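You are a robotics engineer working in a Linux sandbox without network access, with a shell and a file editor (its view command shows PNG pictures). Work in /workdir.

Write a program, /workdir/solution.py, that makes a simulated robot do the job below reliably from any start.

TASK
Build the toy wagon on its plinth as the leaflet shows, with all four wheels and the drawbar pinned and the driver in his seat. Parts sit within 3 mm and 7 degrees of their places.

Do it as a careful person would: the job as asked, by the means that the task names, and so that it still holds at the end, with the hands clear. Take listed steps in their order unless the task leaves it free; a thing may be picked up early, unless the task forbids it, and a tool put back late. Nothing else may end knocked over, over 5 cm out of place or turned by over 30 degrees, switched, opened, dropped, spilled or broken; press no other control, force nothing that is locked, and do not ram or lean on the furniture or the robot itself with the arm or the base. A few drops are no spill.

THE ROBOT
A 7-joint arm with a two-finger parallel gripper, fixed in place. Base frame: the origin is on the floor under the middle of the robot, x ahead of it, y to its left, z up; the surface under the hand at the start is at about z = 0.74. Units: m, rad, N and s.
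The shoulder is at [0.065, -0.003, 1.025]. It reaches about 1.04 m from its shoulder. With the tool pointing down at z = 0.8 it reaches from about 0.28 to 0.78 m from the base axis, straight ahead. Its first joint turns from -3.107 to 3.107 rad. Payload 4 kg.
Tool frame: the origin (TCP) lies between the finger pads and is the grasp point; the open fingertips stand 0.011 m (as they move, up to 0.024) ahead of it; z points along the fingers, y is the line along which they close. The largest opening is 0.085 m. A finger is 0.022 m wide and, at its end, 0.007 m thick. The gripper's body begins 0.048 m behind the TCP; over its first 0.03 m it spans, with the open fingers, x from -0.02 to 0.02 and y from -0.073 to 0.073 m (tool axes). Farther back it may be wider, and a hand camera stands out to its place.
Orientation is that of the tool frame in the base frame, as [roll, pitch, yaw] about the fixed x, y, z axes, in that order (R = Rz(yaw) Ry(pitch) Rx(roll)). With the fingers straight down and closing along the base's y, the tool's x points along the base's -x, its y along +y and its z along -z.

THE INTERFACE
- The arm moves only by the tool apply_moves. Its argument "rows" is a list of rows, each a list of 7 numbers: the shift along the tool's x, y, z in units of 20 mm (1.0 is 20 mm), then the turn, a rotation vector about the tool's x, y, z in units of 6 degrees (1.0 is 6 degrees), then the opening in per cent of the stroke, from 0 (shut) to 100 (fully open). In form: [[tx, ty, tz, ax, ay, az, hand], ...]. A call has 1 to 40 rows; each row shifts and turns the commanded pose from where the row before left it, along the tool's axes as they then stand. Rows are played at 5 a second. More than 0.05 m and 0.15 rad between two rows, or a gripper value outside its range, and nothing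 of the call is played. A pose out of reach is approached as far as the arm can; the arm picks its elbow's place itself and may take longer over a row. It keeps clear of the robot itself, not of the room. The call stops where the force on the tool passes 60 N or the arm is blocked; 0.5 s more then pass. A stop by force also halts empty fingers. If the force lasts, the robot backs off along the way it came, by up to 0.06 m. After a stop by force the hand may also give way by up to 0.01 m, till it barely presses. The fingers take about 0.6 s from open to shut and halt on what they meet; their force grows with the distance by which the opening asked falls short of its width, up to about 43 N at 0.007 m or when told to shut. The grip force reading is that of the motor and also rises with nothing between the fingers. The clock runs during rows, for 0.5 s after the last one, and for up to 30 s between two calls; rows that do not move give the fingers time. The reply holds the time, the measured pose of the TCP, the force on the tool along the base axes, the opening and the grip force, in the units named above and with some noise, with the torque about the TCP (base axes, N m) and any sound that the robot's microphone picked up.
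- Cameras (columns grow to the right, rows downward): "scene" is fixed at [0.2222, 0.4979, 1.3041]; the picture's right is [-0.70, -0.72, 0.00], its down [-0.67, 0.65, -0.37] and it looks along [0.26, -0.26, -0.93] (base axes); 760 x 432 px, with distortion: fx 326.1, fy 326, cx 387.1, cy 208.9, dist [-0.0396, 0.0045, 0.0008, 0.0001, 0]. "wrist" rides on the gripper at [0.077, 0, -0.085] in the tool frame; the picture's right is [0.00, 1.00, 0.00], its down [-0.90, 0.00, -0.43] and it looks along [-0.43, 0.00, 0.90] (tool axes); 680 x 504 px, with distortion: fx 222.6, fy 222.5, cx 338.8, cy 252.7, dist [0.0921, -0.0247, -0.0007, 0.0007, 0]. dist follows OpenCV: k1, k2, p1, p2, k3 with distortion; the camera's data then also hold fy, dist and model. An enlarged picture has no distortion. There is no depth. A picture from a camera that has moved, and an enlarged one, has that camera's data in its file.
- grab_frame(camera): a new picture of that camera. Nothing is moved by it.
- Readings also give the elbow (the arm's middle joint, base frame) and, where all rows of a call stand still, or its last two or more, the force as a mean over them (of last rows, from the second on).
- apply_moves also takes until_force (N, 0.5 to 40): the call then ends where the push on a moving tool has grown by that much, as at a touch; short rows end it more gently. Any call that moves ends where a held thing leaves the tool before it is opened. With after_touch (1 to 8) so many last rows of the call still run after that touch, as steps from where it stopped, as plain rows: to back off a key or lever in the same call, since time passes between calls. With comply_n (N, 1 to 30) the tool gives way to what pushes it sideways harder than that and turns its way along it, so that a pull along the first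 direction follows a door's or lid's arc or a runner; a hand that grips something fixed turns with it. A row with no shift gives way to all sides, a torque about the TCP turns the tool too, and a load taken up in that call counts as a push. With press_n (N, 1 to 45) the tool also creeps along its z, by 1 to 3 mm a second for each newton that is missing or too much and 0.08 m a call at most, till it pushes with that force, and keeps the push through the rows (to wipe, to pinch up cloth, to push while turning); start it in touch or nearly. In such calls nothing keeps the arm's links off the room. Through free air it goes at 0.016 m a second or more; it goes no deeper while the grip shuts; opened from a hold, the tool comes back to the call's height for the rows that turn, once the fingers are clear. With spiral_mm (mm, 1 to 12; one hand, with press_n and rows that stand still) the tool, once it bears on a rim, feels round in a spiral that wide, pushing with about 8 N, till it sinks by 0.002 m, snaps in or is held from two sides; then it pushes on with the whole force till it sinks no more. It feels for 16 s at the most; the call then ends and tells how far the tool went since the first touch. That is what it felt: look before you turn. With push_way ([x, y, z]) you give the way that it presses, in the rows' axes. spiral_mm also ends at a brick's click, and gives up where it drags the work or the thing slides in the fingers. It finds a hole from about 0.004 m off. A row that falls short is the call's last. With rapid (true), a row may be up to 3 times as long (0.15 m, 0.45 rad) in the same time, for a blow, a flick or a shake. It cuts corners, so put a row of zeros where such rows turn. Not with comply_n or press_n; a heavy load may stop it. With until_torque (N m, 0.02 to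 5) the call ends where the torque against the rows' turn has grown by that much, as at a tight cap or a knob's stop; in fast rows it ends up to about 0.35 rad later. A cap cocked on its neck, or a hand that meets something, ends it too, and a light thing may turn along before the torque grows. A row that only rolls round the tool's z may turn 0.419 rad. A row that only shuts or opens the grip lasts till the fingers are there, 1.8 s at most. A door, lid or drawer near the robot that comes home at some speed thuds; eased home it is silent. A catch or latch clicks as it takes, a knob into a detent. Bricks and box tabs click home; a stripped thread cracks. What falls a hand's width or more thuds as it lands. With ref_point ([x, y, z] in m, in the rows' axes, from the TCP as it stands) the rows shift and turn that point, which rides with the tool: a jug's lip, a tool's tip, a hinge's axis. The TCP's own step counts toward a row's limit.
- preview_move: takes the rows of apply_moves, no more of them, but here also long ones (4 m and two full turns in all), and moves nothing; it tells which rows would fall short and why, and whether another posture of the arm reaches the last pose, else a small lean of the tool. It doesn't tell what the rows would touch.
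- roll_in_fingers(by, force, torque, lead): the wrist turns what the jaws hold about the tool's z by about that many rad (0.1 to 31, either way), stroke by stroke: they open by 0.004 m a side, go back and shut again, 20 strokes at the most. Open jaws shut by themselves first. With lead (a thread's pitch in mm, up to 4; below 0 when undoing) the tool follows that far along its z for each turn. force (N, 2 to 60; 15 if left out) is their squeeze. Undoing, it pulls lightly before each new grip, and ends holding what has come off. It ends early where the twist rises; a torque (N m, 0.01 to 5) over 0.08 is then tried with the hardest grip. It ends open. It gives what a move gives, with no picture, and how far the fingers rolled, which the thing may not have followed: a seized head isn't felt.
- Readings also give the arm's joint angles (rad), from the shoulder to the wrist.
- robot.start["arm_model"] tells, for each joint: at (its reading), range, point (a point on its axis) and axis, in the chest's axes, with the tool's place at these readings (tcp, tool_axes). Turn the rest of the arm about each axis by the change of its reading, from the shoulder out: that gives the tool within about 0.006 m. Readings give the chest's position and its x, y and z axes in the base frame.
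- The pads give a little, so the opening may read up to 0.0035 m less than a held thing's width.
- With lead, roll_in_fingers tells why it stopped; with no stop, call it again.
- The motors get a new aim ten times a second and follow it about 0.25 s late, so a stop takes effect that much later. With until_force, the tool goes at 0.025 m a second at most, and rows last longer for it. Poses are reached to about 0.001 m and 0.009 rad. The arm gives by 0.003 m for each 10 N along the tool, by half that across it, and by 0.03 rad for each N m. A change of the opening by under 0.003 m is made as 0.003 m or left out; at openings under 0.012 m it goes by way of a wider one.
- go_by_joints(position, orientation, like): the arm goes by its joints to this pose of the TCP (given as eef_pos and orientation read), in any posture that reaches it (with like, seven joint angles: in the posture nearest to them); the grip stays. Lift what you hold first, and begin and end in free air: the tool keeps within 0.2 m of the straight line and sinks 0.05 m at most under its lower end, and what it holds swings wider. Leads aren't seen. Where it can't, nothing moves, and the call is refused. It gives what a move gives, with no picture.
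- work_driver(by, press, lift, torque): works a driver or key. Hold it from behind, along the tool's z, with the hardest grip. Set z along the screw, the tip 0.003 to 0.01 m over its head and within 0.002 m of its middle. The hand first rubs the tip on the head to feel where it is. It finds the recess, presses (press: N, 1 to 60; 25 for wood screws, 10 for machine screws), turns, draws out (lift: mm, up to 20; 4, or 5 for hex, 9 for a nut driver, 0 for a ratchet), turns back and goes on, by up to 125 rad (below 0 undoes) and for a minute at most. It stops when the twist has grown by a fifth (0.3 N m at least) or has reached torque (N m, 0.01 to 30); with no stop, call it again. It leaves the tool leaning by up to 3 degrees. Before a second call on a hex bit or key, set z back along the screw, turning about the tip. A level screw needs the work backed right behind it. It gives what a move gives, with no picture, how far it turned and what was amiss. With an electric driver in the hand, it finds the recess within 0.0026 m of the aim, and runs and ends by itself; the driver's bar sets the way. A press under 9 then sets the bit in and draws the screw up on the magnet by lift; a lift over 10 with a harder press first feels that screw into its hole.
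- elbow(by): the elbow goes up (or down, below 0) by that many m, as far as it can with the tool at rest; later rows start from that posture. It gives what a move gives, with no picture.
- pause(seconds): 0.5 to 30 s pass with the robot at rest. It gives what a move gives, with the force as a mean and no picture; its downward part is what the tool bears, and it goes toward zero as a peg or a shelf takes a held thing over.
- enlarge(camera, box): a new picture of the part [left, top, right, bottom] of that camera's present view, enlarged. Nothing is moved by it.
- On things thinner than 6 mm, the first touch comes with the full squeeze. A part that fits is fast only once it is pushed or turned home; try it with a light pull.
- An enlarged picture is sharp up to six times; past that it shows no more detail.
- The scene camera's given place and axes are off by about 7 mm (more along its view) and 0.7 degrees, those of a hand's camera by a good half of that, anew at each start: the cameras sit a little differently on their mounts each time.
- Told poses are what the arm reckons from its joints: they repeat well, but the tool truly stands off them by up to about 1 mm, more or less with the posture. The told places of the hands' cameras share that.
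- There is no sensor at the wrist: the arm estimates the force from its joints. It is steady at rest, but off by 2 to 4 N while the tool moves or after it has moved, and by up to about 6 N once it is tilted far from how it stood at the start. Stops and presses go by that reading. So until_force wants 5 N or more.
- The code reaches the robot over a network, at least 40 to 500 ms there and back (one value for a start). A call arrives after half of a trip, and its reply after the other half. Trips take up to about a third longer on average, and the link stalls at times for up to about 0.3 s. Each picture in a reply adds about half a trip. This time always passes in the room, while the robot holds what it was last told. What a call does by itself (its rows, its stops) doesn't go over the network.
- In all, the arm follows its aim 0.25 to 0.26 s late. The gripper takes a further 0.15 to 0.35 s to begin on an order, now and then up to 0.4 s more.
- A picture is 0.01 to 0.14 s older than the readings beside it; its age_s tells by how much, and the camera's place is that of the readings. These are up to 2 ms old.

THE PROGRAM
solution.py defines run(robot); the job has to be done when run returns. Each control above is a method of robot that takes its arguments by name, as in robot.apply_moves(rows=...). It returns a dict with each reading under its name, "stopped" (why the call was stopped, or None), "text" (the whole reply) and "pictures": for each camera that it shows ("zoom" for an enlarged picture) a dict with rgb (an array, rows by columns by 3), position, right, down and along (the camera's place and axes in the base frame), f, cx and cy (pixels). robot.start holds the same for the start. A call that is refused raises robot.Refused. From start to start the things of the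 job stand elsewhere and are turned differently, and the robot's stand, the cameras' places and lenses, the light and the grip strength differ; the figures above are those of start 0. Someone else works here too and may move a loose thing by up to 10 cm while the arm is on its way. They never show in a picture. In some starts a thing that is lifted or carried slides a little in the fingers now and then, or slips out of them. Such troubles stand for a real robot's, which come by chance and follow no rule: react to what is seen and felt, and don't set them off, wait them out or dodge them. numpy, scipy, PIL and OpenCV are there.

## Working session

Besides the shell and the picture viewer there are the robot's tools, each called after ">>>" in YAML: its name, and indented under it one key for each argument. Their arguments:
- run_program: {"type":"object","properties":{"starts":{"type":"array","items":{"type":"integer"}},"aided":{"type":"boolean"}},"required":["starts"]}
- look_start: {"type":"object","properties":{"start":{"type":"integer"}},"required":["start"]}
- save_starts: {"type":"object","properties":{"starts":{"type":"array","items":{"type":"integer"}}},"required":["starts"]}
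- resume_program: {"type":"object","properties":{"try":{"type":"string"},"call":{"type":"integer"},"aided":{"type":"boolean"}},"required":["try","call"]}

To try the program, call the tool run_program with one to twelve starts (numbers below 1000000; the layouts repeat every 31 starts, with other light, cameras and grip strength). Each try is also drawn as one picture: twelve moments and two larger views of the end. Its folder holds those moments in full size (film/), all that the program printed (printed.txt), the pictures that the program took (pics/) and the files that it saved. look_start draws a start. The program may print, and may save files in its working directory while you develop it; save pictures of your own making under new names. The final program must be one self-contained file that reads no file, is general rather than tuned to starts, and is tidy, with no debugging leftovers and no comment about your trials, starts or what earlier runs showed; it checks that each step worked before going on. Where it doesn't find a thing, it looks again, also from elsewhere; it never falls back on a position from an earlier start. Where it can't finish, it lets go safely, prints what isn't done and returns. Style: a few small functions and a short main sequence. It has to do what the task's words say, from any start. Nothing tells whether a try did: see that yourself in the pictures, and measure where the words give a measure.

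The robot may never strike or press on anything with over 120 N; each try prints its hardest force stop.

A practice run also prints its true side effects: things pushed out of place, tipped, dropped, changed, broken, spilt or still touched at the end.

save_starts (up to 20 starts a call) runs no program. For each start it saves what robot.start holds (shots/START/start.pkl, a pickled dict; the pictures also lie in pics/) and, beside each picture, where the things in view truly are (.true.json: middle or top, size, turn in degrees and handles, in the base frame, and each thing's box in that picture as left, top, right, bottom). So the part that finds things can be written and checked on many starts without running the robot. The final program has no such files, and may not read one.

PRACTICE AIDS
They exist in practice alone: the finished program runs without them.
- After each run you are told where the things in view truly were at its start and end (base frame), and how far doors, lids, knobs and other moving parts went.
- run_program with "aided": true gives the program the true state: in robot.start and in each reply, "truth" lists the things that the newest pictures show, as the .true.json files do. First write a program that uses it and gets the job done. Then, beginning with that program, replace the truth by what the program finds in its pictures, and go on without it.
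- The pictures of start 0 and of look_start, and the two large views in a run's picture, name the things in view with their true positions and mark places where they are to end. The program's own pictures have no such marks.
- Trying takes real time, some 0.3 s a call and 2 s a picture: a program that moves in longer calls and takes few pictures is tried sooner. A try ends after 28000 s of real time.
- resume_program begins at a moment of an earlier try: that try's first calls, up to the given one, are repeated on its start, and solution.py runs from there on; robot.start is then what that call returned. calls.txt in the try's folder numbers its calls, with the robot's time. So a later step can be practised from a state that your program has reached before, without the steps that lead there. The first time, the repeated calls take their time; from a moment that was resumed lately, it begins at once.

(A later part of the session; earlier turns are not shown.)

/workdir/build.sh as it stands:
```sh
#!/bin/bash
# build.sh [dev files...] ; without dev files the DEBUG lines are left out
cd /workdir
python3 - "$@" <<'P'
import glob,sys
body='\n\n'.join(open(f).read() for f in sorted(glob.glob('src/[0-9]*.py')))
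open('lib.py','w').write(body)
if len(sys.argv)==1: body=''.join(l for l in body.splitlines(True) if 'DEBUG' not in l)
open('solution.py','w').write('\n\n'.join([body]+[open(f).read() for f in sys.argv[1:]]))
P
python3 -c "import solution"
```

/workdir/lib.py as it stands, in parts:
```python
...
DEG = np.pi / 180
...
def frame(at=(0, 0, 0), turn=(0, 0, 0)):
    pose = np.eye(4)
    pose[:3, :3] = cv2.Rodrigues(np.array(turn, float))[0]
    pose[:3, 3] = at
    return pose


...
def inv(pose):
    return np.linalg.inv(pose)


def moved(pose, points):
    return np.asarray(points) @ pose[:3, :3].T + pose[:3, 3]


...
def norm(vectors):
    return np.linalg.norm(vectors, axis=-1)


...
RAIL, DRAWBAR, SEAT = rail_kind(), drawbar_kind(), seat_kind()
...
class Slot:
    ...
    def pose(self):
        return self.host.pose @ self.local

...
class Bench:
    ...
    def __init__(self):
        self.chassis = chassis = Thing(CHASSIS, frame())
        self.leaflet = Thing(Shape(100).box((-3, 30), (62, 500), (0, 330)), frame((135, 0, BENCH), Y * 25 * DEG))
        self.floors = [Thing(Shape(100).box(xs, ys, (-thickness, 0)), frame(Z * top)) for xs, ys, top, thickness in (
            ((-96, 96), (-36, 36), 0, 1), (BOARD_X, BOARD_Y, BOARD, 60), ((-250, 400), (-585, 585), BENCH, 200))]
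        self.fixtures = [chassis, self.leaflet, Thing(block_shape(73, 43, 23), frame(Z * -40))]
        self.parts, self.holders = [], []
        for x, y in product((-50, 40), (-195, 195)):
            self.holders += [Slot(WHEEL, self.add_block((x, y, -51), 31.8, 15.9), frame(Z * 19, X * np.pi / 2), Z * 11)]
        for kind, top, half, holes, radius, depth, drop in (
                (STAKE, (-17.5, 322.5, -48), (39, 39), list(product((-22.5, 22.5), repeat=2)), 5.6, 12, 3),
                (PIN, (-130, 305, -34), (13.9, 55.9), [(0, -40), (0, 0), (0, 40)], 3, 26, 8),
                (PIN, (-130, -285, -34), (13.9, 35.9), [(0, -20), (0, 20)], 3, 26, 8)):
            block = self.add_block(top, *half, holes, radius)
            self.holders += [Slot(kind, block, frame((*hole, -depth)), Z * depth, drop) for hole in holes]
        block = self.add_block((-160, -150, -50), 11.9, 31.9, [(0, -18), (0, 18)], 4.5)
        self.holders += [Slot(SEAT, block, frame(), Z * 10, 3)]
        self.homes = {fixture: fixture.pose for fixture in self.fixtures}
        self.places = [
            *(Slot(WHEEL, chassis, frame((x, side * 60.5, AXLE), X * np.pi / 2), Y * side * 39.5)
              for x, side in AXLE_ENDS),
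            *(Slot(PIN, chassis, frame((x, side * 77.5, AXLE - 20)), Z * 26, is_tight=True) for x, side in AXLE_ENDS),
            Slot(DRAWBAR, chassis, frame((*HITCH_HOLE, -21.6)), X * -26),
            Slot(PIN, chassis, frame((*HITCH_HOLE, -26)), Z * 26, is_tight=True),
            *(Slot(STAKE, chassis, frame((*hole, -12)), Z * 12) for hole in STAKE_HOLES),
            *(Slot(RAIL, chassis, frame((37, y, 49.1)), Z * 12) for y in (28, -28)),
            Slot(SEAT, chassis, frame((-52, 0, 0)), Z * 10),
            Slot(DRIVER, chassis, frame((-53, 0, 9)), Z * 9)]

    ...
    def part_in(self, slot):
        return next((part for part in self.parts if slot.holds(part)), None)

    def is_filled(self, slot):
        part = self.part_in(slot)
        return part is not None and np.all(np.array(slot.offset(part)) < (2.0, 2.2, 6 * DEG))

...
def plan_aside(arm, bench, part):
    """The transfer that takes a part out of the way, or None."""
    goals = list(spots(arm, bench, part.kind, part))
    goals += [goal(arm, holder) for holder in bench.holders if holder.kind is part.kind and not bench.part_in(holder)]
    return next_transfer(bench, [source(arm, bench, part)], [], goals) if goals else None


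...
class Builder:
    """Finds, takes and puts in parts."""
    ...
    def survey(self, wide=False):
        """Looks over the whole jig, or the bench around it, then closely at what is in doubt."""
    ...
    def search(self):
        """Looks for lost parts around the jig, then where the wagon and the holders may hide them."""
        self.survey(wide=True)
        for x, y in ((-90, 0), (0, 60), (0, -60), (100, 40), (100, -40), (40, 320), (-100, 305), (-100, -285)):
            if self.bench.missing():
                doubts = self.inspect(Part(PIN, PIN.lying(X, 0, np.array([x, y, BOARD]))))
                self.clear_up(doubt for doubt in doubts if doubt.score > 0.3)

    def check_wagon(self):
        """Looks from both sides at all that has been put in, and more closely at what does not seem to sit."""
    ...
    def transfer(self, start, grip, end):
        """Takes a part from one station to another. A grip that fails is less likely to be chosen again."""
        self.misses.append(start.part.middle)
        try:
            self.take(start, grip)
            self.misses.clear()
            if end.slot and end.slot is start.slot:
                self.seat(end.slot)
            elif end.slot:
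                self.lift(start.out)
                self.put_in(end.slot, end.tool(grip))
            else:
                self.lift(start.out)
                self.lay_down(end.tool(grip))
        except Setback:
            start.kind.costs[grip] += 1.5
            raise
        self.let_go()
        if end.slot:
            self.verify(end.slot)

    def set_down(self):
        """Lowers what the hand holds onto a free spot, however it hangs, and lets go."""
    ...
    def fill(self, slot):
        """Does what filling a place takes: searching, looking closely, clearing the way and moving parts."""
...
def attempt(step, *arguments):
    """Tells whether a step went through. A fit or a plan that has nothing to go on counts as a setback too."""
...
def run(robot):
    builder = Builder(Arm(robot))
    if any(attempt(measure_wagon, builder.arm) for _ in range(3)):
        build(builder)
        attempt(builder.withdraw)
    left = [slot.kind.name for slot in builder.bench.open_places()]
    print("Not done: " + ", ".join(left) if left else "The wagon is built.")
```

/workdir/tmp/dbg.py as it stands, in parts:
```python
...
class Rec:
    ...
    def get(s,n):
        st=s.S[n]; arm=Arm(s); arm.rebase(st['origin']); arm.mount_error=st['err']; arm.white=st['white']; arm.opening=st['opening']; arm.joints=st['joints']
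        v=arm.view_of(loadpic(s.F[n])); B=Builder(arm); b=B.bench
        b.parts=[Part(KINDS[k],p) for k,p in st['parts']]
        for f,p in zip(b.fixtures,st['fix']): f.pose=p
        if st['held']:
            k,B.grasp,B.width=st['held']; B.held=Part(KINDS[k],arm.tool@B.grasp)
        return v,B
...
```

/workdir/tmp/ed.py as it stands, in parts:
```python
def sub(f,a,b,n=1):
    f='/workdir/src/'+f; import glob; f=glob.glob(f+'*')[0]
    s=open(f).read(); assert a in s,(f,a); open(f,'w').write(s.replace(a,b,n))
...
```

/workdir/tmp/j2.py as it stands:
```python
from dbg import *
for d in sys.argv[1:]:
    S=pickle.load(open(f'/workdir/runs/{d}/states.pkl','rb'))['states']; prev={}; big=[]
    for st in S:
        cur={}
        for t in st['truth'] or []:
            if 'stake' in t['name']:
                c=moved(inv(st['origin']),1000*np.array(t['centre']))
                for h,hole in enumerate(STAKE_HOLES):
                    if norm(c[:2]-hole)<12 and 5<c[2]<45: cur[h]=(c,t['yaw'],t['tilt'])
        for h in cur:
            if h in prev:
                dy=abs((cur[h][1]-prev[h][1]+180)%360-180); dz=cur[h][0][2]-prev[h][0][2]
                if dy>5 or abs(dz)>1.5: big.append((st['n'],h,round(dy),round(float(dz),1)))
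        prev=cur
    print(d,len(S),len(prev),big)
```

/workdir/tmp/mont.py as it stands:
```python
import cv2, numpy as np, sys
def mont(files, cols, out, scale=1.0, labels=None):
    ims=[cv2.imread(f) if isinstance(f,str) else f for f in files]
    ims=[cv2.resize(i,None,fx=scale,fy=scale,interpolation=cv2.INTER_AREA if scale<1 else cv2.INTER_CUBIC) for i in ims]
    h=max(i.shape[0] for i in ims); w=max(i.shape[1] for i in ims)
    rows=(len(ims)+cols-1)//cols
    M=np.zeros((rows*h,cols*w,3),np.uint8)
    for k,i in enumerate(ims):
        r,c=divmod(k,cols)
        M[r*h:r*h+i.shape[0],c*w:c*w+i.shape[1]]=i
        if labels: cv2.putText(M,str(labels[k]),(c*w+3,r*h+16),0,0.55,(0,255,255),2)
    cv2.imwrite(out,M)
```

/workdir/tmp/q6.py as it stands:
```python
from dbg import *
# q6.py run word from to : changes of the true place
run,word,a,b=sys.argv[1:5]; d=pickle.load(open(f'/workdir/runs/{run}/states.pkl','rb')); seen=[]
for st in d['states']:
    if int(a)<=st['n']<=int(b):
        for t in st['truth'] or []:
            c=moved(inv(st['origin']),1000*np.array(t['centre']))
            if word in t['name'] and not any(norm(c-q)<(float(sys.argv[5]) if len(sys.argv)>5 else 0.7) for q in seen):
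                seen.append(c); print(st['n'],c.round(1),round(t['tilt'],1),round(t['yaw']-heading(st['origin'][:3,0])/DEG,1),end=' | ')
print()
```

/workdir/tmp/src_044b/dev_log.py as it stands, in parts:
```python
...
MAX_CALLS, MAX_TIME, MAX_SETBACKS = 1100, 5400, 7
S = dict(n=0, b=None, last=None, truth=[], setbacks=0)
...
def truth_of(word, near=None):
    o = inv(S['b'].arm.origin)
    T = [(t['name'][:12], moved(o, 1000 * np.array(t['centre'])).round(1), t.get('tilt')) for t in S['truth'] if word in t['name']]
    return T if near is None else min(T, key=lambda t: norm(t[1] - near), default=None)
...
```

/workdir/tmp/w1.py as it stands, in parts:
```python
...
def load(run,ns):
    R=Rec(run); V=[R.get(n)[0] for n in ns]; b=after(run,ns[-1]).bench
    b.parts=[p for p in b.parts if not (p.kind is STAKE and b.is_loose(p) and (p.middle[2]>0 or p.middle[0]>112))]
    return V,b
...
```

```bash
cd /workdir; python3 - <<'E'
import re
for l in open('runs/051_start6219/log.txt'):
    m=re.search(r'yaw \[(.*?)\] \[(.*?)\]',l)
    if m and max(abs(float(x)) for x in (m[1]+' '+m[2]).split())>3: print(re.sub(' +',' ',l.strip()))
E
cd tmp; cat > j3.py <<'E'
from dbg import *
import re
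J={('023_start4',657),('023_start6',601),('026_start19',708),('031_start13',604),('031_start8',607),('036_start16',725),('036_start26',719),('041_start8',868),('042_start0',927),('044_start6202',1192),('044_start6230',837),('049_start6216',1667)}
rows=[]
for d in sorted(glob.glob('/workdir/runs/0[234][0-9]_start*')):
    try: S={s['n']:s for s in pickle.load(open(d+'/states.pkl','rb'))['states']}; L=open(d+'/log.txt').read().splitlines()
    except Exception: continue
    s=f=0; run=d.split('/')[-1]
    for l in L:
        w=l.split()
        if len(w)>2 and w[1]=='STEP': s=int(w[2]); f=1
        if len(w)>2 and w[1]=='pushed' and s in(14,15) and f:
            f=0; n=int(w[0]); a=S.get(n-1); b=S.get(n)
            if not a or not a['truth'] or not a['held']: continue
            def rail(st):
                T=[(moved(inv(st['origin']),1000*np.array(t['centre'])),t) for t in st['truth'] if 'rail' in t['name']]
                T=[x for x in T if x[0][2]>30 and x[0][1]*(29-2*s)>0]
                return T[0] if T else None
            ra,rb=rail(a),rail(b)
            if ra is None or rb is None: continue
            g=a['held'][1]
            rows.append(((run,n) in J,run[:3]+':'+run[9:],s,(ra[0]-(37,28*(29-2*s),49.4)).round(1),ra[1]['tilt'],(rb[0]-(37,28*(29-2*s),49.4)).round(1),rb[1]['tilt'],inv(g)[:3,3].round(),round(np.degrees(np.arcsin(g[2,0])),1),round(np.degrees(np.arcsin(g[2,1])),1),round(a['joints'][6],1)))
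for r in rows:
    if r[0]: print(*r[1:])
print()
for r in [r for r in rows if not r[0]][::5]: print(*r[1:])
E
python3 j3.py
```

```text
023:4 15 [ 0.2 -0.3 13.5] 0 [ 0.2 -0.3  0.5] 1 [ 1.  0. 20.] 0.2 -0.3 -0.4
023:6 14 [ 0.1 -0.8 13.5] 0 [-0.6 -0.1  0.5] 0 [-0.  0. 20.] 0.1 0.0 -0.0
026:19 15 [ 0.4  1.7 13.9] 1 [0.5 0.3 5.9] 6 [-26.  -0.  21.] 9.9 0.5 -0.4
031:13 15 [ 1.2  0.3 13.8] 1 [2.6 0.4 1.8] 2 [ 1.  0. 20.] 0.5 0.2 -0.2
031:8 14 [ 0.7 -1.  13.5] 1 [ 0.  -0.4  2.5] 3 [-1. -0. 20.] -0.1 0.2 -0.1
036:16 14 [ 1.1  0.9 15. ] 1 [ 0.9 -0.5  7. ] 7 [-5.  0. 21.] 10.0 0.4 0.0
036:26 14 [-0.3  0.1 13.6] 0 [ 1.2 -1.2  1.6] 2 [ 4. -0. 23.] -10.2 0.2 0.1
041:8 15 [ 1.   0.  14.4] 1 [ 0.3 -0.7  1.4] 2 [ 2.  0. 23.] -20.4 -0.0 -0.0
042:0 15 [-0.3 -0.4 14.3] 0 [-0.3 -0.4  0.3] 0 [-26.  -0.  21.] 9.8 0.0 -2.6
044:6202 15 [ 1.7  2.3 14.3] 1 [0.9 1.7 1.3] 2 [-1. -0. 21.] -0.7 -1.1 0.2
044:6230 14 [ 1.1 -0.4 13.6] 1 [-0.3 -0.3  0.6] 1 [-18.   0.  22.] -10.2 0.2 -0.0
049:6216 14 [ 1.2  0.  13.9] 1 [0.6 0.8 3.9] 4 [ 4.  0. 22.] -10.5 -0.7 0.2

022:2 14 [ 0.6 -0.5 15.7] 1 [-0.   0.3  0.7] 1 [-5.  0. 21.] 10.3 0.4 -0.6
023:9 15 [-0.6  0.9 11.9] 0 [-0.6 -0.1 -0.1] 1 [ 0. -0. 21.] 0.1 -0.6 0.3
026:19 14 [-1.6  0.8 13.9] 1 [-0.2 -0.6  0.9] 1 [-0. -0. 21.] -0.1 0.4 -0.5
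031:11 14 [ 1.   1.5 13.8] 1 [0.3 0.8 0.8] 1 [-0. -0. 20.] -0.4 0.1 -0.3
031:15 14 [-0.1  0.6 13.7] 1 [ 0.6 -0.1  0.7] 0 [-5.  0. 22.] 30.1 0.2 0.0
031:23 15 [-0.3  0.5 13.8] 1 [-0.9  1.3  0.8] 0 [ 0.  0. 20.] 0.2 0.2 -0.2
031:7 14 [ 0.7 -4.  14.3] 1 [-0.  -3.3  1.3] 1 [ 3.  0. 22.] -11.1 -0.1 0.1
036:0 15 [-0.3 -0.3 13.3] 1 [-0.3 -0.3  0.3] 0 [-3. -0. 21.] 9.8 0.2 0.1
036:21 15 [-0.2 -0.4 13.6] 1 [ 0.5 -1.1  0.6] 0 [-0. -0. 20.] -0.3 -0.3 0.2
036:26 15 [-0.6 -0.7 13.6] 1 [-0.6 -0.7  0.6] 0 [ 1. -0. 20.] -0.1 -0.4 0.3
041:2 14 [ 1.4  0.5 14.5] 1 [-0.   0.6  0.5] 1 [ 4. -0. 22.] -10.2 -0.2 0.0
041:20 14 [ 0.3  0.9 13.4] 1 [1.  0.2 0.4] 1 [-0. -0. 20.] -0.7 -0.1 -0.1
041:26 15 [ 0.2  0.5 14.6] 0 [ 0.3 -0.9  0.6] 1 [ 0. -0. 21.] 0.0 -0.4 0.3
041:5 14 [ 0.6  0.8 14.1] 1 [0.6 0.8 0.1] 1 [ 0. -0. 20.] -0.0 -0.4 -0.1
044:6202 14 [ 0.9  1.  14.3] 0 [0.3 1.7 0.3] 1 [ 1.  0. 21.] 0.3 0.0 0.1
044:6217 15 [-0.1  0.2 13.7] 1 [-0.1  0.2  0.7] 0 [ 5.  0. 21.] -9.9 -0.1 0.0
046:6219 15 [-0.3 -0.  12.5] 0 [0.5 0.7 0.5] 1 [24. -0. 22.] -20.5 -0.2 0.4
049:6216 15 [-1.1  0.9 13.9] 1 [-1.9  0.3  0.9] 1 [-8. -0. 20.] 40.3 -0.4 -1.8
```

```bash
cd /workdir/runs && for d in 023_* 026_* 031_* 036_* 041_* 044_*; do s=$(grep -c slipped $d/log.txt); m=$(grep -c DROP $d/log.txt); sl=$(python3 - $d <<'E'
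import re,sys
n=0
for l in open(sys.argv[1]+'/log.txt'):
    m=re.search(r'in hand \[(.*?)\] \[(.*?)\]',l)
    if m:
        a=[abs(float(x)) for x in m[1].split()]; b=[abs(float(x)) for x in m[2].split()]
        n+= max(a)>3 or max(b)>5
print(n)
E
); echo -n "${d/_start/:}=$((s-m))/$sl "; done; echo; sed -n '/def EXPERIMENT/,$p' 039_*/solution.py | head -20; cat 039_*/log.txt | cut -c1-200
```

```text
023:0=0/0 023:10=0/0 023:12=0/0 023:17=0/0 023:4=1/0 023:5=0/0 023:6=0/0 023:9=0/0 026:1=0/0 026:12=0/1 026:16=0/0 026:17=0/0 026:19=0/0 026:2=1/0 026:24=0/0 026:27=0/0 026:3=0/0 026:30=0/2 031:11=1/0 031:13=0/0 031:14=0/1 031:15=0/0 031:16=0/0 031:17=0/1 031:2=3/0 031:23=0/0 031:24=0/0 031:3=1/0 031:7=0/0 031:8=0/0 036:0=3/1 036:10=0/0 036:16=0/0 036:18=0/0 036:20=0/0 036:21=0/0 036:22=0/0 036:25=0/0 036:26=0/0 036:28=0/1 036:29=0/0 036:5=3/0 041:0=0/0 041:10=0/0 041:18=0/0 041:2=2/1 041:20=0/0 041:21=-1/0 041:26=0/0 041:28=2/1 041:29=3/1 041:5=1/0 041:8=1/1 044:3104=0/0 044:6202=0/0 044:6205=1/0 044:6208=2/0 044:6213=0/1 044:6216=1/5 044:6217=0/2 044:6219=1/1 044:6223=0/0 044:6230=0/0 
def EXPERIMENT(B):
    slot=B.bench.places[14]; arm=B.arm; o=inv(arm.origin)
    def state():
        T=[(t['name'].split()[-1],moved(o,1000*np.array(t['centre'])),t) for t in S['truth']]
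        st=sorted([(round(c[1]/28),round(c[0]/45),*c.round(1),t['yaw'],t.get('tilt') or 0) for n,c,t in T if n=='stake'])
        ch=[(c.round(1),t['yaw'],t.get('tilt')) for n,c,t in T if n=='chassis']
        return np.array(st)[:,2:].tolist(),ch
    pass
    for out in (3,-0.8):
        ok=arm.move(B.aim(slot,out),1.5,until_force=TOUCH)
        print(f'out {out} short {slot.offset(B.in_hand())[0]:.1f} f',arm.force.round(1),state())
 720 out 3 short 3.2 f [0.5 0.3 1.3] ([[-8.3, -28.2, 22.0, -78.0, 180.0], [81.1, -29.1, 22.0, -80.0, 0.0], [-8.6, 27.8, 22.0, -50.0, 0.0], [82.2, 27.0, 22.0, -94.0, 0.0]], [])
 721 out -0.8 short 0.2 f [-0.2  1.9  5.1] ([[-8.3, -28.2, 22.0, -78.0, 180.0], [81.1, -29.1, 22.0, -80.0, 0.0], [-8.6, 27.8, 22.0, -50.0, 0.0], [82.2, 27.0, 22.0, -94.0, 0.0]], [])
```

```bash
cd /workdir && grep -h -c "left its place" runs/043_*/printed.txt | tr '\n' ' '; cat > src/dev_x.py <<'E'
RESUME = ('044_start6219', 959)
MAX_CALLS=1500; MAX_TIME=3000; MAX_SETBACKS=9
def EXPERIMENT(B):
    b=B.bench; B.survey(); B.fill(b.places[13]); slot=b.places[14]
    for k in range(45):
        if not attempt(B.fill,slot):
            if B.held is not None: B.set_down()
            B.survey(); B.check_wagon()
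            if not (b.is_filled(b.places[10]) and b.is_filled(b.places[12])): return
            continue
        attempt(B.transfer,*plan_aside(B.arm,b,b.part_in(slot)))
        for s in (b.places[10],b.places[12]):
            if norm(truth_of('stake',s.pose[:3,3])[1]-s.pose[:3,3]-34*Z)>3: B.check_wagon(); attempt(B.fill,s)
E
./build.sh src/dev_log.py src/dev_x.py
```

```text
0 0 0 0 0 0 1 0 1 0 0 0 
```

>>> resume_program:
  try: "044_start6219"
  call: 959
  aided: true

```text
start 6219: the program ran to its end; ended at 5260 s after 1501 calls; force stops 0; side effects: none; picture: runs/052_start6219/film.png
truly, at the start (base frame, m): wooden linchpin middle [0.245, 0.348, 0.759], turned 50.0 degrees; wooden linchpin middle [0.287, 0.156, 0.757], turned -112.0 degrees; wooden linchpin middle [0.087, 0.425, 0.759], turned 117.0 degrees; wooden linchpin middle [0.443, 0.052, 0.759], turned -164.0 degrees; wooden linchpin middle [0.713, -0.038, 0.759], turned 107.0 degrees; wagon wheel middle [0.287, 0.402, 0.783], turned 45.0 degrees; wagon wheel middle [0.35, 0.466, 0.783], turned 45.0 degrees; wagon wheel middle [0.563, 0.126, 0.783], turned 45.0 degrees; wagon wheel middle [0.626, 0.19, 0.783], turned 45.0 degrees; turned stake middle [0.188, 0.516, 0.789], turned -45.0 degrees; turned stake middle [0.22, 0.548, 0.789], turned -45.0 degrees; turned stake middle [0.22, 0.484, 0.789], turned -45.0 degrees; turned stake middle [0.252, 0.516, 0.789], turned -45.0 degrees; side rail middle [0.655, 0.036, 0.757], turned 85.0 degrees; side rail middle [0.64, 0.144, 0.757], turned -44.0 degrees; drawbar middle [0.161, 0.601, 0.757], turned 127.0 degrees
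truly, at the end (base frame, m): wooden linchpin middle [0.363, 0.312, 0.79], turned 80.0 degrees; wooden linchpin middle [0.45, 0.399, 0.79], turned -123.0 degrees; wooden linchpin middle [0.399, 0.238, 0.812], turned -17.0 degrees; wooden linchpin middle [0.472, 0.202, 0.79], turned -101.0 degrees; wooden linchpin middle [0.56, 0.29, 0.79], turned 146.0 degrees; wagon wheel middle [0.375, 0.299, 0.787], turned -135.0 degrees; wagon wheel middle [0.463, 0.387, 0.787], turned -135.0 degrees; wagon wheel middle [0.461, 0.213, 0.787], turned 45.0 degrees; wagon wheel middle [0.548, 0.302, 0.787], turned 45.0 degrees; turned stake middle [0.436, 0.315, 0.837], turned -33.0 degrees; turned stake middle [0.539, 0.339, 0.837], turned -45.0 degrees; turned stake middle [0.454, 0.252, 0.823], turned -56.0 degrees; turned stake middle [0.5, 0.378, 0.837], turned -107.0 degrees; side rail middle [0.276, 0.243, 0.757], turned 46.0 degrees; side rail middle [0.64, 0.144, 0.757], turned -44.0 degrees; drawbar middle [0.37, 0.211, 0.792], turned -47.0 degrees
1753:Setback: the side rail has slipped out of the fingers | 2258:Setback: the side rail has slipped out of the fingers | 2317:Setback: the side rail has slipped out of the fingers | 2344:Setback: the side rail has slipped out of the fingers | 2460:WATCHDOG calls or time | 1501 calls 2683s cpu 204s
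```

```bash
cd /workdir/tmp && python3 j2.py 052_start6219; awk '/STEP/{s=$3; f=1} /pushed/ && s==14 && f{print; f=0}' ../runs/052_start6219/log.txt | sed -E 's/ *([0-9]+) .*pushed \[ *([-0-9.]+) +([-0-9.]+).*/\1:\2\/\3/' | tr '\n' ' '
```

```text
052_start6219 1501 3 [(985, 3, 0, -3.0), (986, 3, 0, -2.0), (987, 3, 0, -13.0), (1326, 2, 11, 0.0), (1326, 0, 12, 0.0), (1598, 2, 16, 0.0), (2171, 2, 7, 0.0)]
1008:0.2/0. 1044:0.7/0.3 1078:0.3/0.7 1112:0.3/0.3 1146:0.3/0.5 1180:0.3/0.7 1214:0.2/0.3 1248:0.3/0.4 1282:0.2/0.7 1316:0./0. 1350:-0.2/1.1 1384:0.3/0.6 1418:0.4/0.9 1452:0.1/0.1 1486:0.1/0.5 1520:0.4/0.3 1554:0.1/0.7 1588:-0.4/1.5 1622:0.2/0.2 1656:0.1/0.4 1690:0.1/0.4 1724:0.1/0.2 1787:0.3/0.3 1821:0./0.4 1855:0.4/0.6 1889:0./0.7 1923:0.1/0.4 1957:0.2/0.7 1991:0.2/0.3 2025:0.3/0.1 2059:0./0.4 2093:-0.1/0.3 2127:0.4/0.4 2161:0.2/0.7 2195:0.2/0.3 2229:-0.2/0.5 2288:0.2/0.1 2375:0.3/0.4 2410:0.5/0.7 2444:0.2/0.7 
```

```bash
cd /workdir; for n in 1326 1598 2171; do awk -v n=$n '$1>=n-1 && $1<=n+1' runs/052_start6219/log.txt | cut -c1-100; done; grep -n "drop" src/[0-9]*.py | cut -c1-170
```

```text
1326    shut 20.0 of 20.0 [0.3 0.  0.1] [ 0.8 -0.2 -0.1]
1598    shut 20.0 of 20.0 [-0.2 -0.2 -0.2] [ 0.2  1.1 -0.8]
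2171    shut 20.0 of 20.0 [-0.1  0.4  0. ] [0.3 0.1 1.3]
src/25_kit.py:197:    """Where a part sits in a host. out is the shift that just frees it; it may be let go by drop short of its seat.
src/25_kit.py:200:    def __init__(self, kind, host, local, out, drop=0.0, is_tight=False):
src/25_kit.py:201:        self.kind, self.host, self.local, self.drop, self.is_tight = kind, host, local, drop, is_tight
src/40_arm.py:71:        rise, drop = (np.arccos(np.clip((a * a + span ** 2 - b * b) / (2 * a * span), -1, 1))
src/40_arm.py:73:        forearm = ahead * np.cos(drop)[..., None] - np.cross(ahead, side) * np.sin(drop)[..., None]
src/40_arm.py:78:        lower = [heading(wrist), np.arccos(ahead[..., 2]) - rise, 0 * span, rise + drop]
src/50_bench.py:130:        for kind, top, half, holes, radius, depth, drop in (
src/50_bench.py:135:            self.holders += [Slot(kind, block, frame((*hole, -depth)), Z * depth, drop) for hole in holes]
src/60_plan.py:94:    return Station(arm, slot.kind, shifted(slot.pose, slot.way * slot.drop), slot.way * (slot.depth + 4), slot)
src/70_work.py:223:            seated, hover = self.aim(slot, slot.drop), self.aim(slot, slot.depth + HOVER)
src/70_work.py:240:        self.arm.move(self.aim(slot, slot.drop or (0 if slot.kind is DRAWBAR else -0.8)), 1.5, until_force=force)
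src/70_work.py:243:        return slot.offset(self.in_hand())[0] - slot.drop
src/70_work.py:294:        return self.push_in(slot, 1.5 * TOUCH) if 1.5 < short < slot.depth - slot.drop - 4 else short
src/70_work.py:297:        self.travel(shifted(tool, slot.way * (slot.depth + HOVER - slot.drop)), careful=20)
src/70_work.py:302:            if self.seat(slot) < (slot.depth - 5 if slot.is_tight else min(slot.depth - slot.drop - 5.5, 5)):
```

```bash
cd /workdir/tmp && python3 - <<'E'
from ed import *
sub('50','frame((37, y, 49.1)), Z * 12) for','frame((37, y, 49.1)), Z * 12, 6) for')
sub('70','min(slot.depth - slot.drop - 5.5, 5)','min((slot.depth - slot.drop) / 2 - 1, 5)')
sub('70','''            if end.slot and end.slot is start.slot:
''','''            if end.slot and end.slot is start.slot:
                end.slot.drop = 0  # the part has not settled by itself
''')
E
cd .. && cat > src/dev_x.py <<'E'
RESUME = ('044_start6219', 959)
MAX_CALLS=800; MAX_TIME=1800; MAX_SETBACKS=9
_app=Builder.approach; R=np.random.default_rng(5)
def app(B,slot,nudge):
    if slot.kind is RAIL: B.grasp=B.grasp@frame(np.r_[R.normal(size=2)*0.6,0],Z*R.normal()*0.4*DEG)
    _app(B,slot,nudge)
Builder.approach=app
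def EXPERIMENT(B):
    b=B.bench; B.survey(); B.fill(b.places[13]); slot=b.places[14]
    for k in range(22):
        if not attempt(B.fill,slot):
            if B.held is not None: B.set_down()
            B.survey(); B.check_wagon()
            if not (b.is_filled(b.places[10]) and b.is_filled(b.places[12])): return
            continue
        print('  truly',truth_of('rail',slot.pose[:3,3])[1:])
        attempt(B.transfer,*plan_aside(B.arm,b,b.part_in(slot)))
        for s in (b.places[10],b.places[12]):
            if norm(truth_of('stake',s.pose[:3,3])[1]-s.pose[:3,3]-34*Z)>3: B.check_wagon(); attempt(B.fill,s)
E
./build.sh src/dev_log.py src/dev_x.py
```

```text
(no output)
```

>>> resume_program:
  try: "044_start6219"
  call: 959
  aided: true

```text
start 6219: the program ran to its end; ended at 3874 s after 788 calls; force stops 0; side effects: none; picture: runs/053_start6219/film.png
truly, at the start (base frame, m): wooden linchpin middle [0.245, 0.348, 0.759], turned 50.0 degrees; wooden linchpin middle [0.287, 0.156, 0.757], turned -112.0 degrees; wooden linchpin middle [0.087, 0.425, 0.759], turned 117.0 degrees; wooden linchpin middle [0.443, 0.052, 0.759], turned -164.0 degrees; wooden linchpin middle [0.713, -0.038, 0.759], turned 107.0 degrees; wagon wheel middle [0.287, 0.402, 0.783], turned 45.0 degrees; wagon wheel middle [0.35, 0.466, 0.783], turned 45.0 degrees; wagon wheel middle [0.563, 0.126, 0.783], turned 45.0 degrees; wagon wheel middle [0.626, 0.19, 0.783], turned 45.0 degrees; turned stake middle [0.188, 0.516, 0.789], turned -45.0 degrees; turned stake middle [0.22, 0.548, 0.789], turned -45.0 degrees; turned stake middle [0.22, 0.484, 0.789], turned -45.0 degrees; turned stake middle [0.252, 0.516, 0.789], turned -45.0 degrees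; side rail middle [0.655, 0.036, 0.757], turned 85.0 degrees; side rail middle [0.64, 0.144, 0.757], turned -44.0 degrees; drawbar middle [0.161, 0.601, 0.757], turned 127.0 degrees
truly, at the end (base frame, m): wooden linchpin middle [0.362, 0.311, 0.79], turned 81.0 degrees; wooden linchpin middle [0.449, 0.399, 0.79], turned -123.0 degrees; wooden linchpin middle [0.399, 0.238, 0.812], turned -17.0 degrees; wooden linchpin middle [0.472, 0.202, 0.79], turned -100.0 degrees; wooden linchpin middle [0.559, 0.29, 0.79], turned 146.0 degrees; wagon wheel middle [0.374, 0.299, 0.787], turned 45.0 degrees; wagon wheel middle [0.462, 0.387, 0.787], turned -135.0 degrees; wagon wheel middle [0.461, 0.213, 0.787], turned 45.0 degrees; wagon wheel middle [0.547, 0.302, 0.787], turned -135.0 degrees; turned stake middle [0.435, 0.314, 0.837], turned -33.0 degrees; turned stake middle [0.562, 0.453, 0.748], turned 169.0 degrees; turned stake middle [0.475, 0.275, 0.837], turned -86.0 degrees; turned stake middle [0.498, 0.379, 0.837], turned -105.0 degrees; side rail middle [0.278, 0.242, 0.757], turned 165.0 degrees; side rail middle [0.64, 0.144, 0.757], turned -44.0 degrees; drawbar middle [0.371, 0.21, 0.792], turned -44.0 degrees
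 | 788 calls 1234s cpu 107s
```

```bash
cd /workdir && d=$(ls runs | tail -1); echo $d; grep -E "pushed|truly|examine side" runs/$d/log.txt | sed -E 's/ *([0-9]+) .*pushed \[ *([-0-9.]+) +([-0-9.]+).*/p\2/; s/.*examine side rail \[[^]]*\] \[ *([-0-9.]+).*/e\1/; s/.*truly.*, *([-0-9.]+) *\]\), *([0-9]+).*/T\1,\2 |/' | tr '\n' ' '; cd tmp; python3 j2.py $d
```

```text
053_start6219
p10.4 p-0.3 p5.7 e0.5 T48.9,0 | e0.3 p6.2 e0.5 T48.9,0 | e0.5 p5.9 e0.3 T48.9,0 | e0.4 p12.2 p7.2 e0.5 T48.9,0 | e0.7 p6.3 e0.5 T48.9,0 | e0.3 p6.5 e0.5 T48.9,0 | e0.3 p5.7 e0.3 T48.9,0 | e0.4 p6.8 e0.4 T48.9,0 | e0.4 p6.1 e0.5 T49.9,0 | e0.4 p5.8 e0.4 T48.9,0 | e0.3 p5.4 e0.4 T49.9,0 | e0.5 p5.2 e0.6 T48.9,0 | e0.5 p6.6 e0.4 T48.9,0 | e0.5 p5.4 e0.5 T48.9,0 | e0.6 p9.8 p6.8 e0.5 T48.9,0 | e0.4 p5.9 e0.4 T48.9,0 | e0.4 p5.9 e0.4 T48.9,0 | e0.3 p6.2 e0.5 T49.9,0 | e0.7 p5.3 e0.6 T48.9,0 | e0.6 p5.2 e0.7 T49.9,0 | e0.5 p6.6 e0.4 T48.9,0 | e0.7 p6.6 e0.6 T48.9,0 | e0.6 053_start6219 788 3 [(986, 3, 0, -3.0), (987, 3, 0, -3.0), (988, 3, 0, -3.0), (989, 3, 0, -8.0), (1011, 2, 19, 0.0), (1194, 2, 6, 0.0), (1194, 0, 6, 0.0)]
```

```bash
cd /workdir/tmp && ./lg.sh 053_start6219 1003 1016 'host|track'; ./lg.sh 053_start6219 1192 1196 'host|track'; python3 q6.py 053_start6219 stake 1000 1750 2.5;  python3 q6.py 053_start6219 rail 1007 1015 0.3; sed -n '1008,1014p' ../runs/053_start6219/calls.txt; sed -n '/def set_fingers/,/^$/p;/def follow/,/def move/p' ../src/40_arm.py
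```

```text
1003 shut 20 of 20 [-0.3 0.2 -0.8] [1.9 0.2 -1.3]
1007 (loose [0.5 0.1 -0.9] [-0.1 0.2 -0.4] 0.98 0.97
1007 in hand [0.1 0.1 -0.2] [0.4 -0.2 -0.4] 0.97 1
1010 pushed [5.7 0.9 0.2] of 12 [-0.1 1.1 -0.3]
1014 examine side rail [38. 27. 49.] [0.5 0.4 0.6] 0.9
1014 truly (array([37.3, 27.1, 48.9]), 0)
1014 route 10.7 [([38, 27, 50], 8, [-170, 90, -58])]
1016 examine side rail [38. 27. 49.] [0.3 0.5 0.5] 0.9
1194 shut 20 of 20 [-0. 0.8 -0.3] [0.2 1.6 -1.3]
1000 [-7.2 28.3 21.9] 0 -90.6 | 1000 [ 82.  -28.5  21.9] 0 -90.6 | 1000 [ -7.1 -27.6  21.9] 0 -131.6 | 1000 [82.6 26.7 21.9] 0 -135.6 | 1194 [178.8  35.6 -67.1] 90 123.4 | 
1007 [36.6 29.3 67.9] 0 90.4 | 1007 [  13.4 -237.1  -58.1] 0 -89.6 | 1008 [38.7 28.5 66.9] 1 90.4 | 1009 [38.7 28.5 62.9] 1 89.4 | 1010 [39.4 27.8 55.9] 1 89.4 | 1011 [37.3 27.1 48.9] 0 89.4 | 
1008 2555.6 s apply_moves
1009 2556.8 s apply_moves
1010 2558.6 s apply_moves
1011 2559.8 s apply_moves
1012 2561.4 s apply_moves
1013 2562.8 s apply_moves
1014 2563.1 s enlarge
    def follow(self, poses, **options):
        """Goes through the poses, a row each. Tells whether nothing stopped it."""
        poses = [self.within_reach(pose) for pose in poses]
        while poses:
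            poses = [pose for leg in zip([self.tool, *poses], poses) for pose in line(*leg, 49, 0.149)]
            piece, poses = poses[:40], poses[40:]
            steps = [inv(a) @ b for a, b in zip([self.tool, *piece], piece)]
            rows = [np.r_[step[:3, 3] / 20, turn_of(step) / (6 * DEG), 100 * self.asked / STROKE] for step in steps]
            is_free = self.note(self.call("apply_moves", rows=np.round(rows, 5).tolist(), **options))
            if not is_free or norm((piece[-1] - self.tool)[:3, 3]) > 30:
                return False
        return True

    def move(self, pose, step=45.0, **options):
    def set_fingers(self, opening):
        self.asked = min(opening, STROKE)
        self.follow([self.tool])
```

```bash
cd /workdir && cat build.sh && wc -l src/*.py
```

```text
#!/bin/bash
# build.sh [dev files...] ; without dev files the DEBUG lines are left out
cd /workdir
python3 - "$@" <<'P'
import glob,sys
body='\n\n'.join(open(f).read() for f in sorted(glob.glob('src/[0-9]*.py')))
open('lib.py','w').write(body)
if len(sys.argv)==1: body=''.join(l for l in body.splitlines(True) if 'DEBUG' not in l)
open('solution.py','w').write('\n\n'.join([body]+[open(f).read() for f in sys.argv[1:]]))
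P
python3 -c "import solution"
   105 src/10_geometry.py
   174 src/20_shapes.py
   219 src/25_kit.py
   230 src/30_vision.py
   162 src/40_arm.py
    68 src/45_wagon.py
   339 src/50_bench.py
   317 src/60_plan.py
   513 src/70_work.py
     2 src/dev_drop.py
     6 src/dev_late.py
    92 src/dev_log.py
     2 src/dev_near.py
    15 src/dev_push.py
    19 src/dev_survey.py
    19 src/dev_x.py
  2282 total
```

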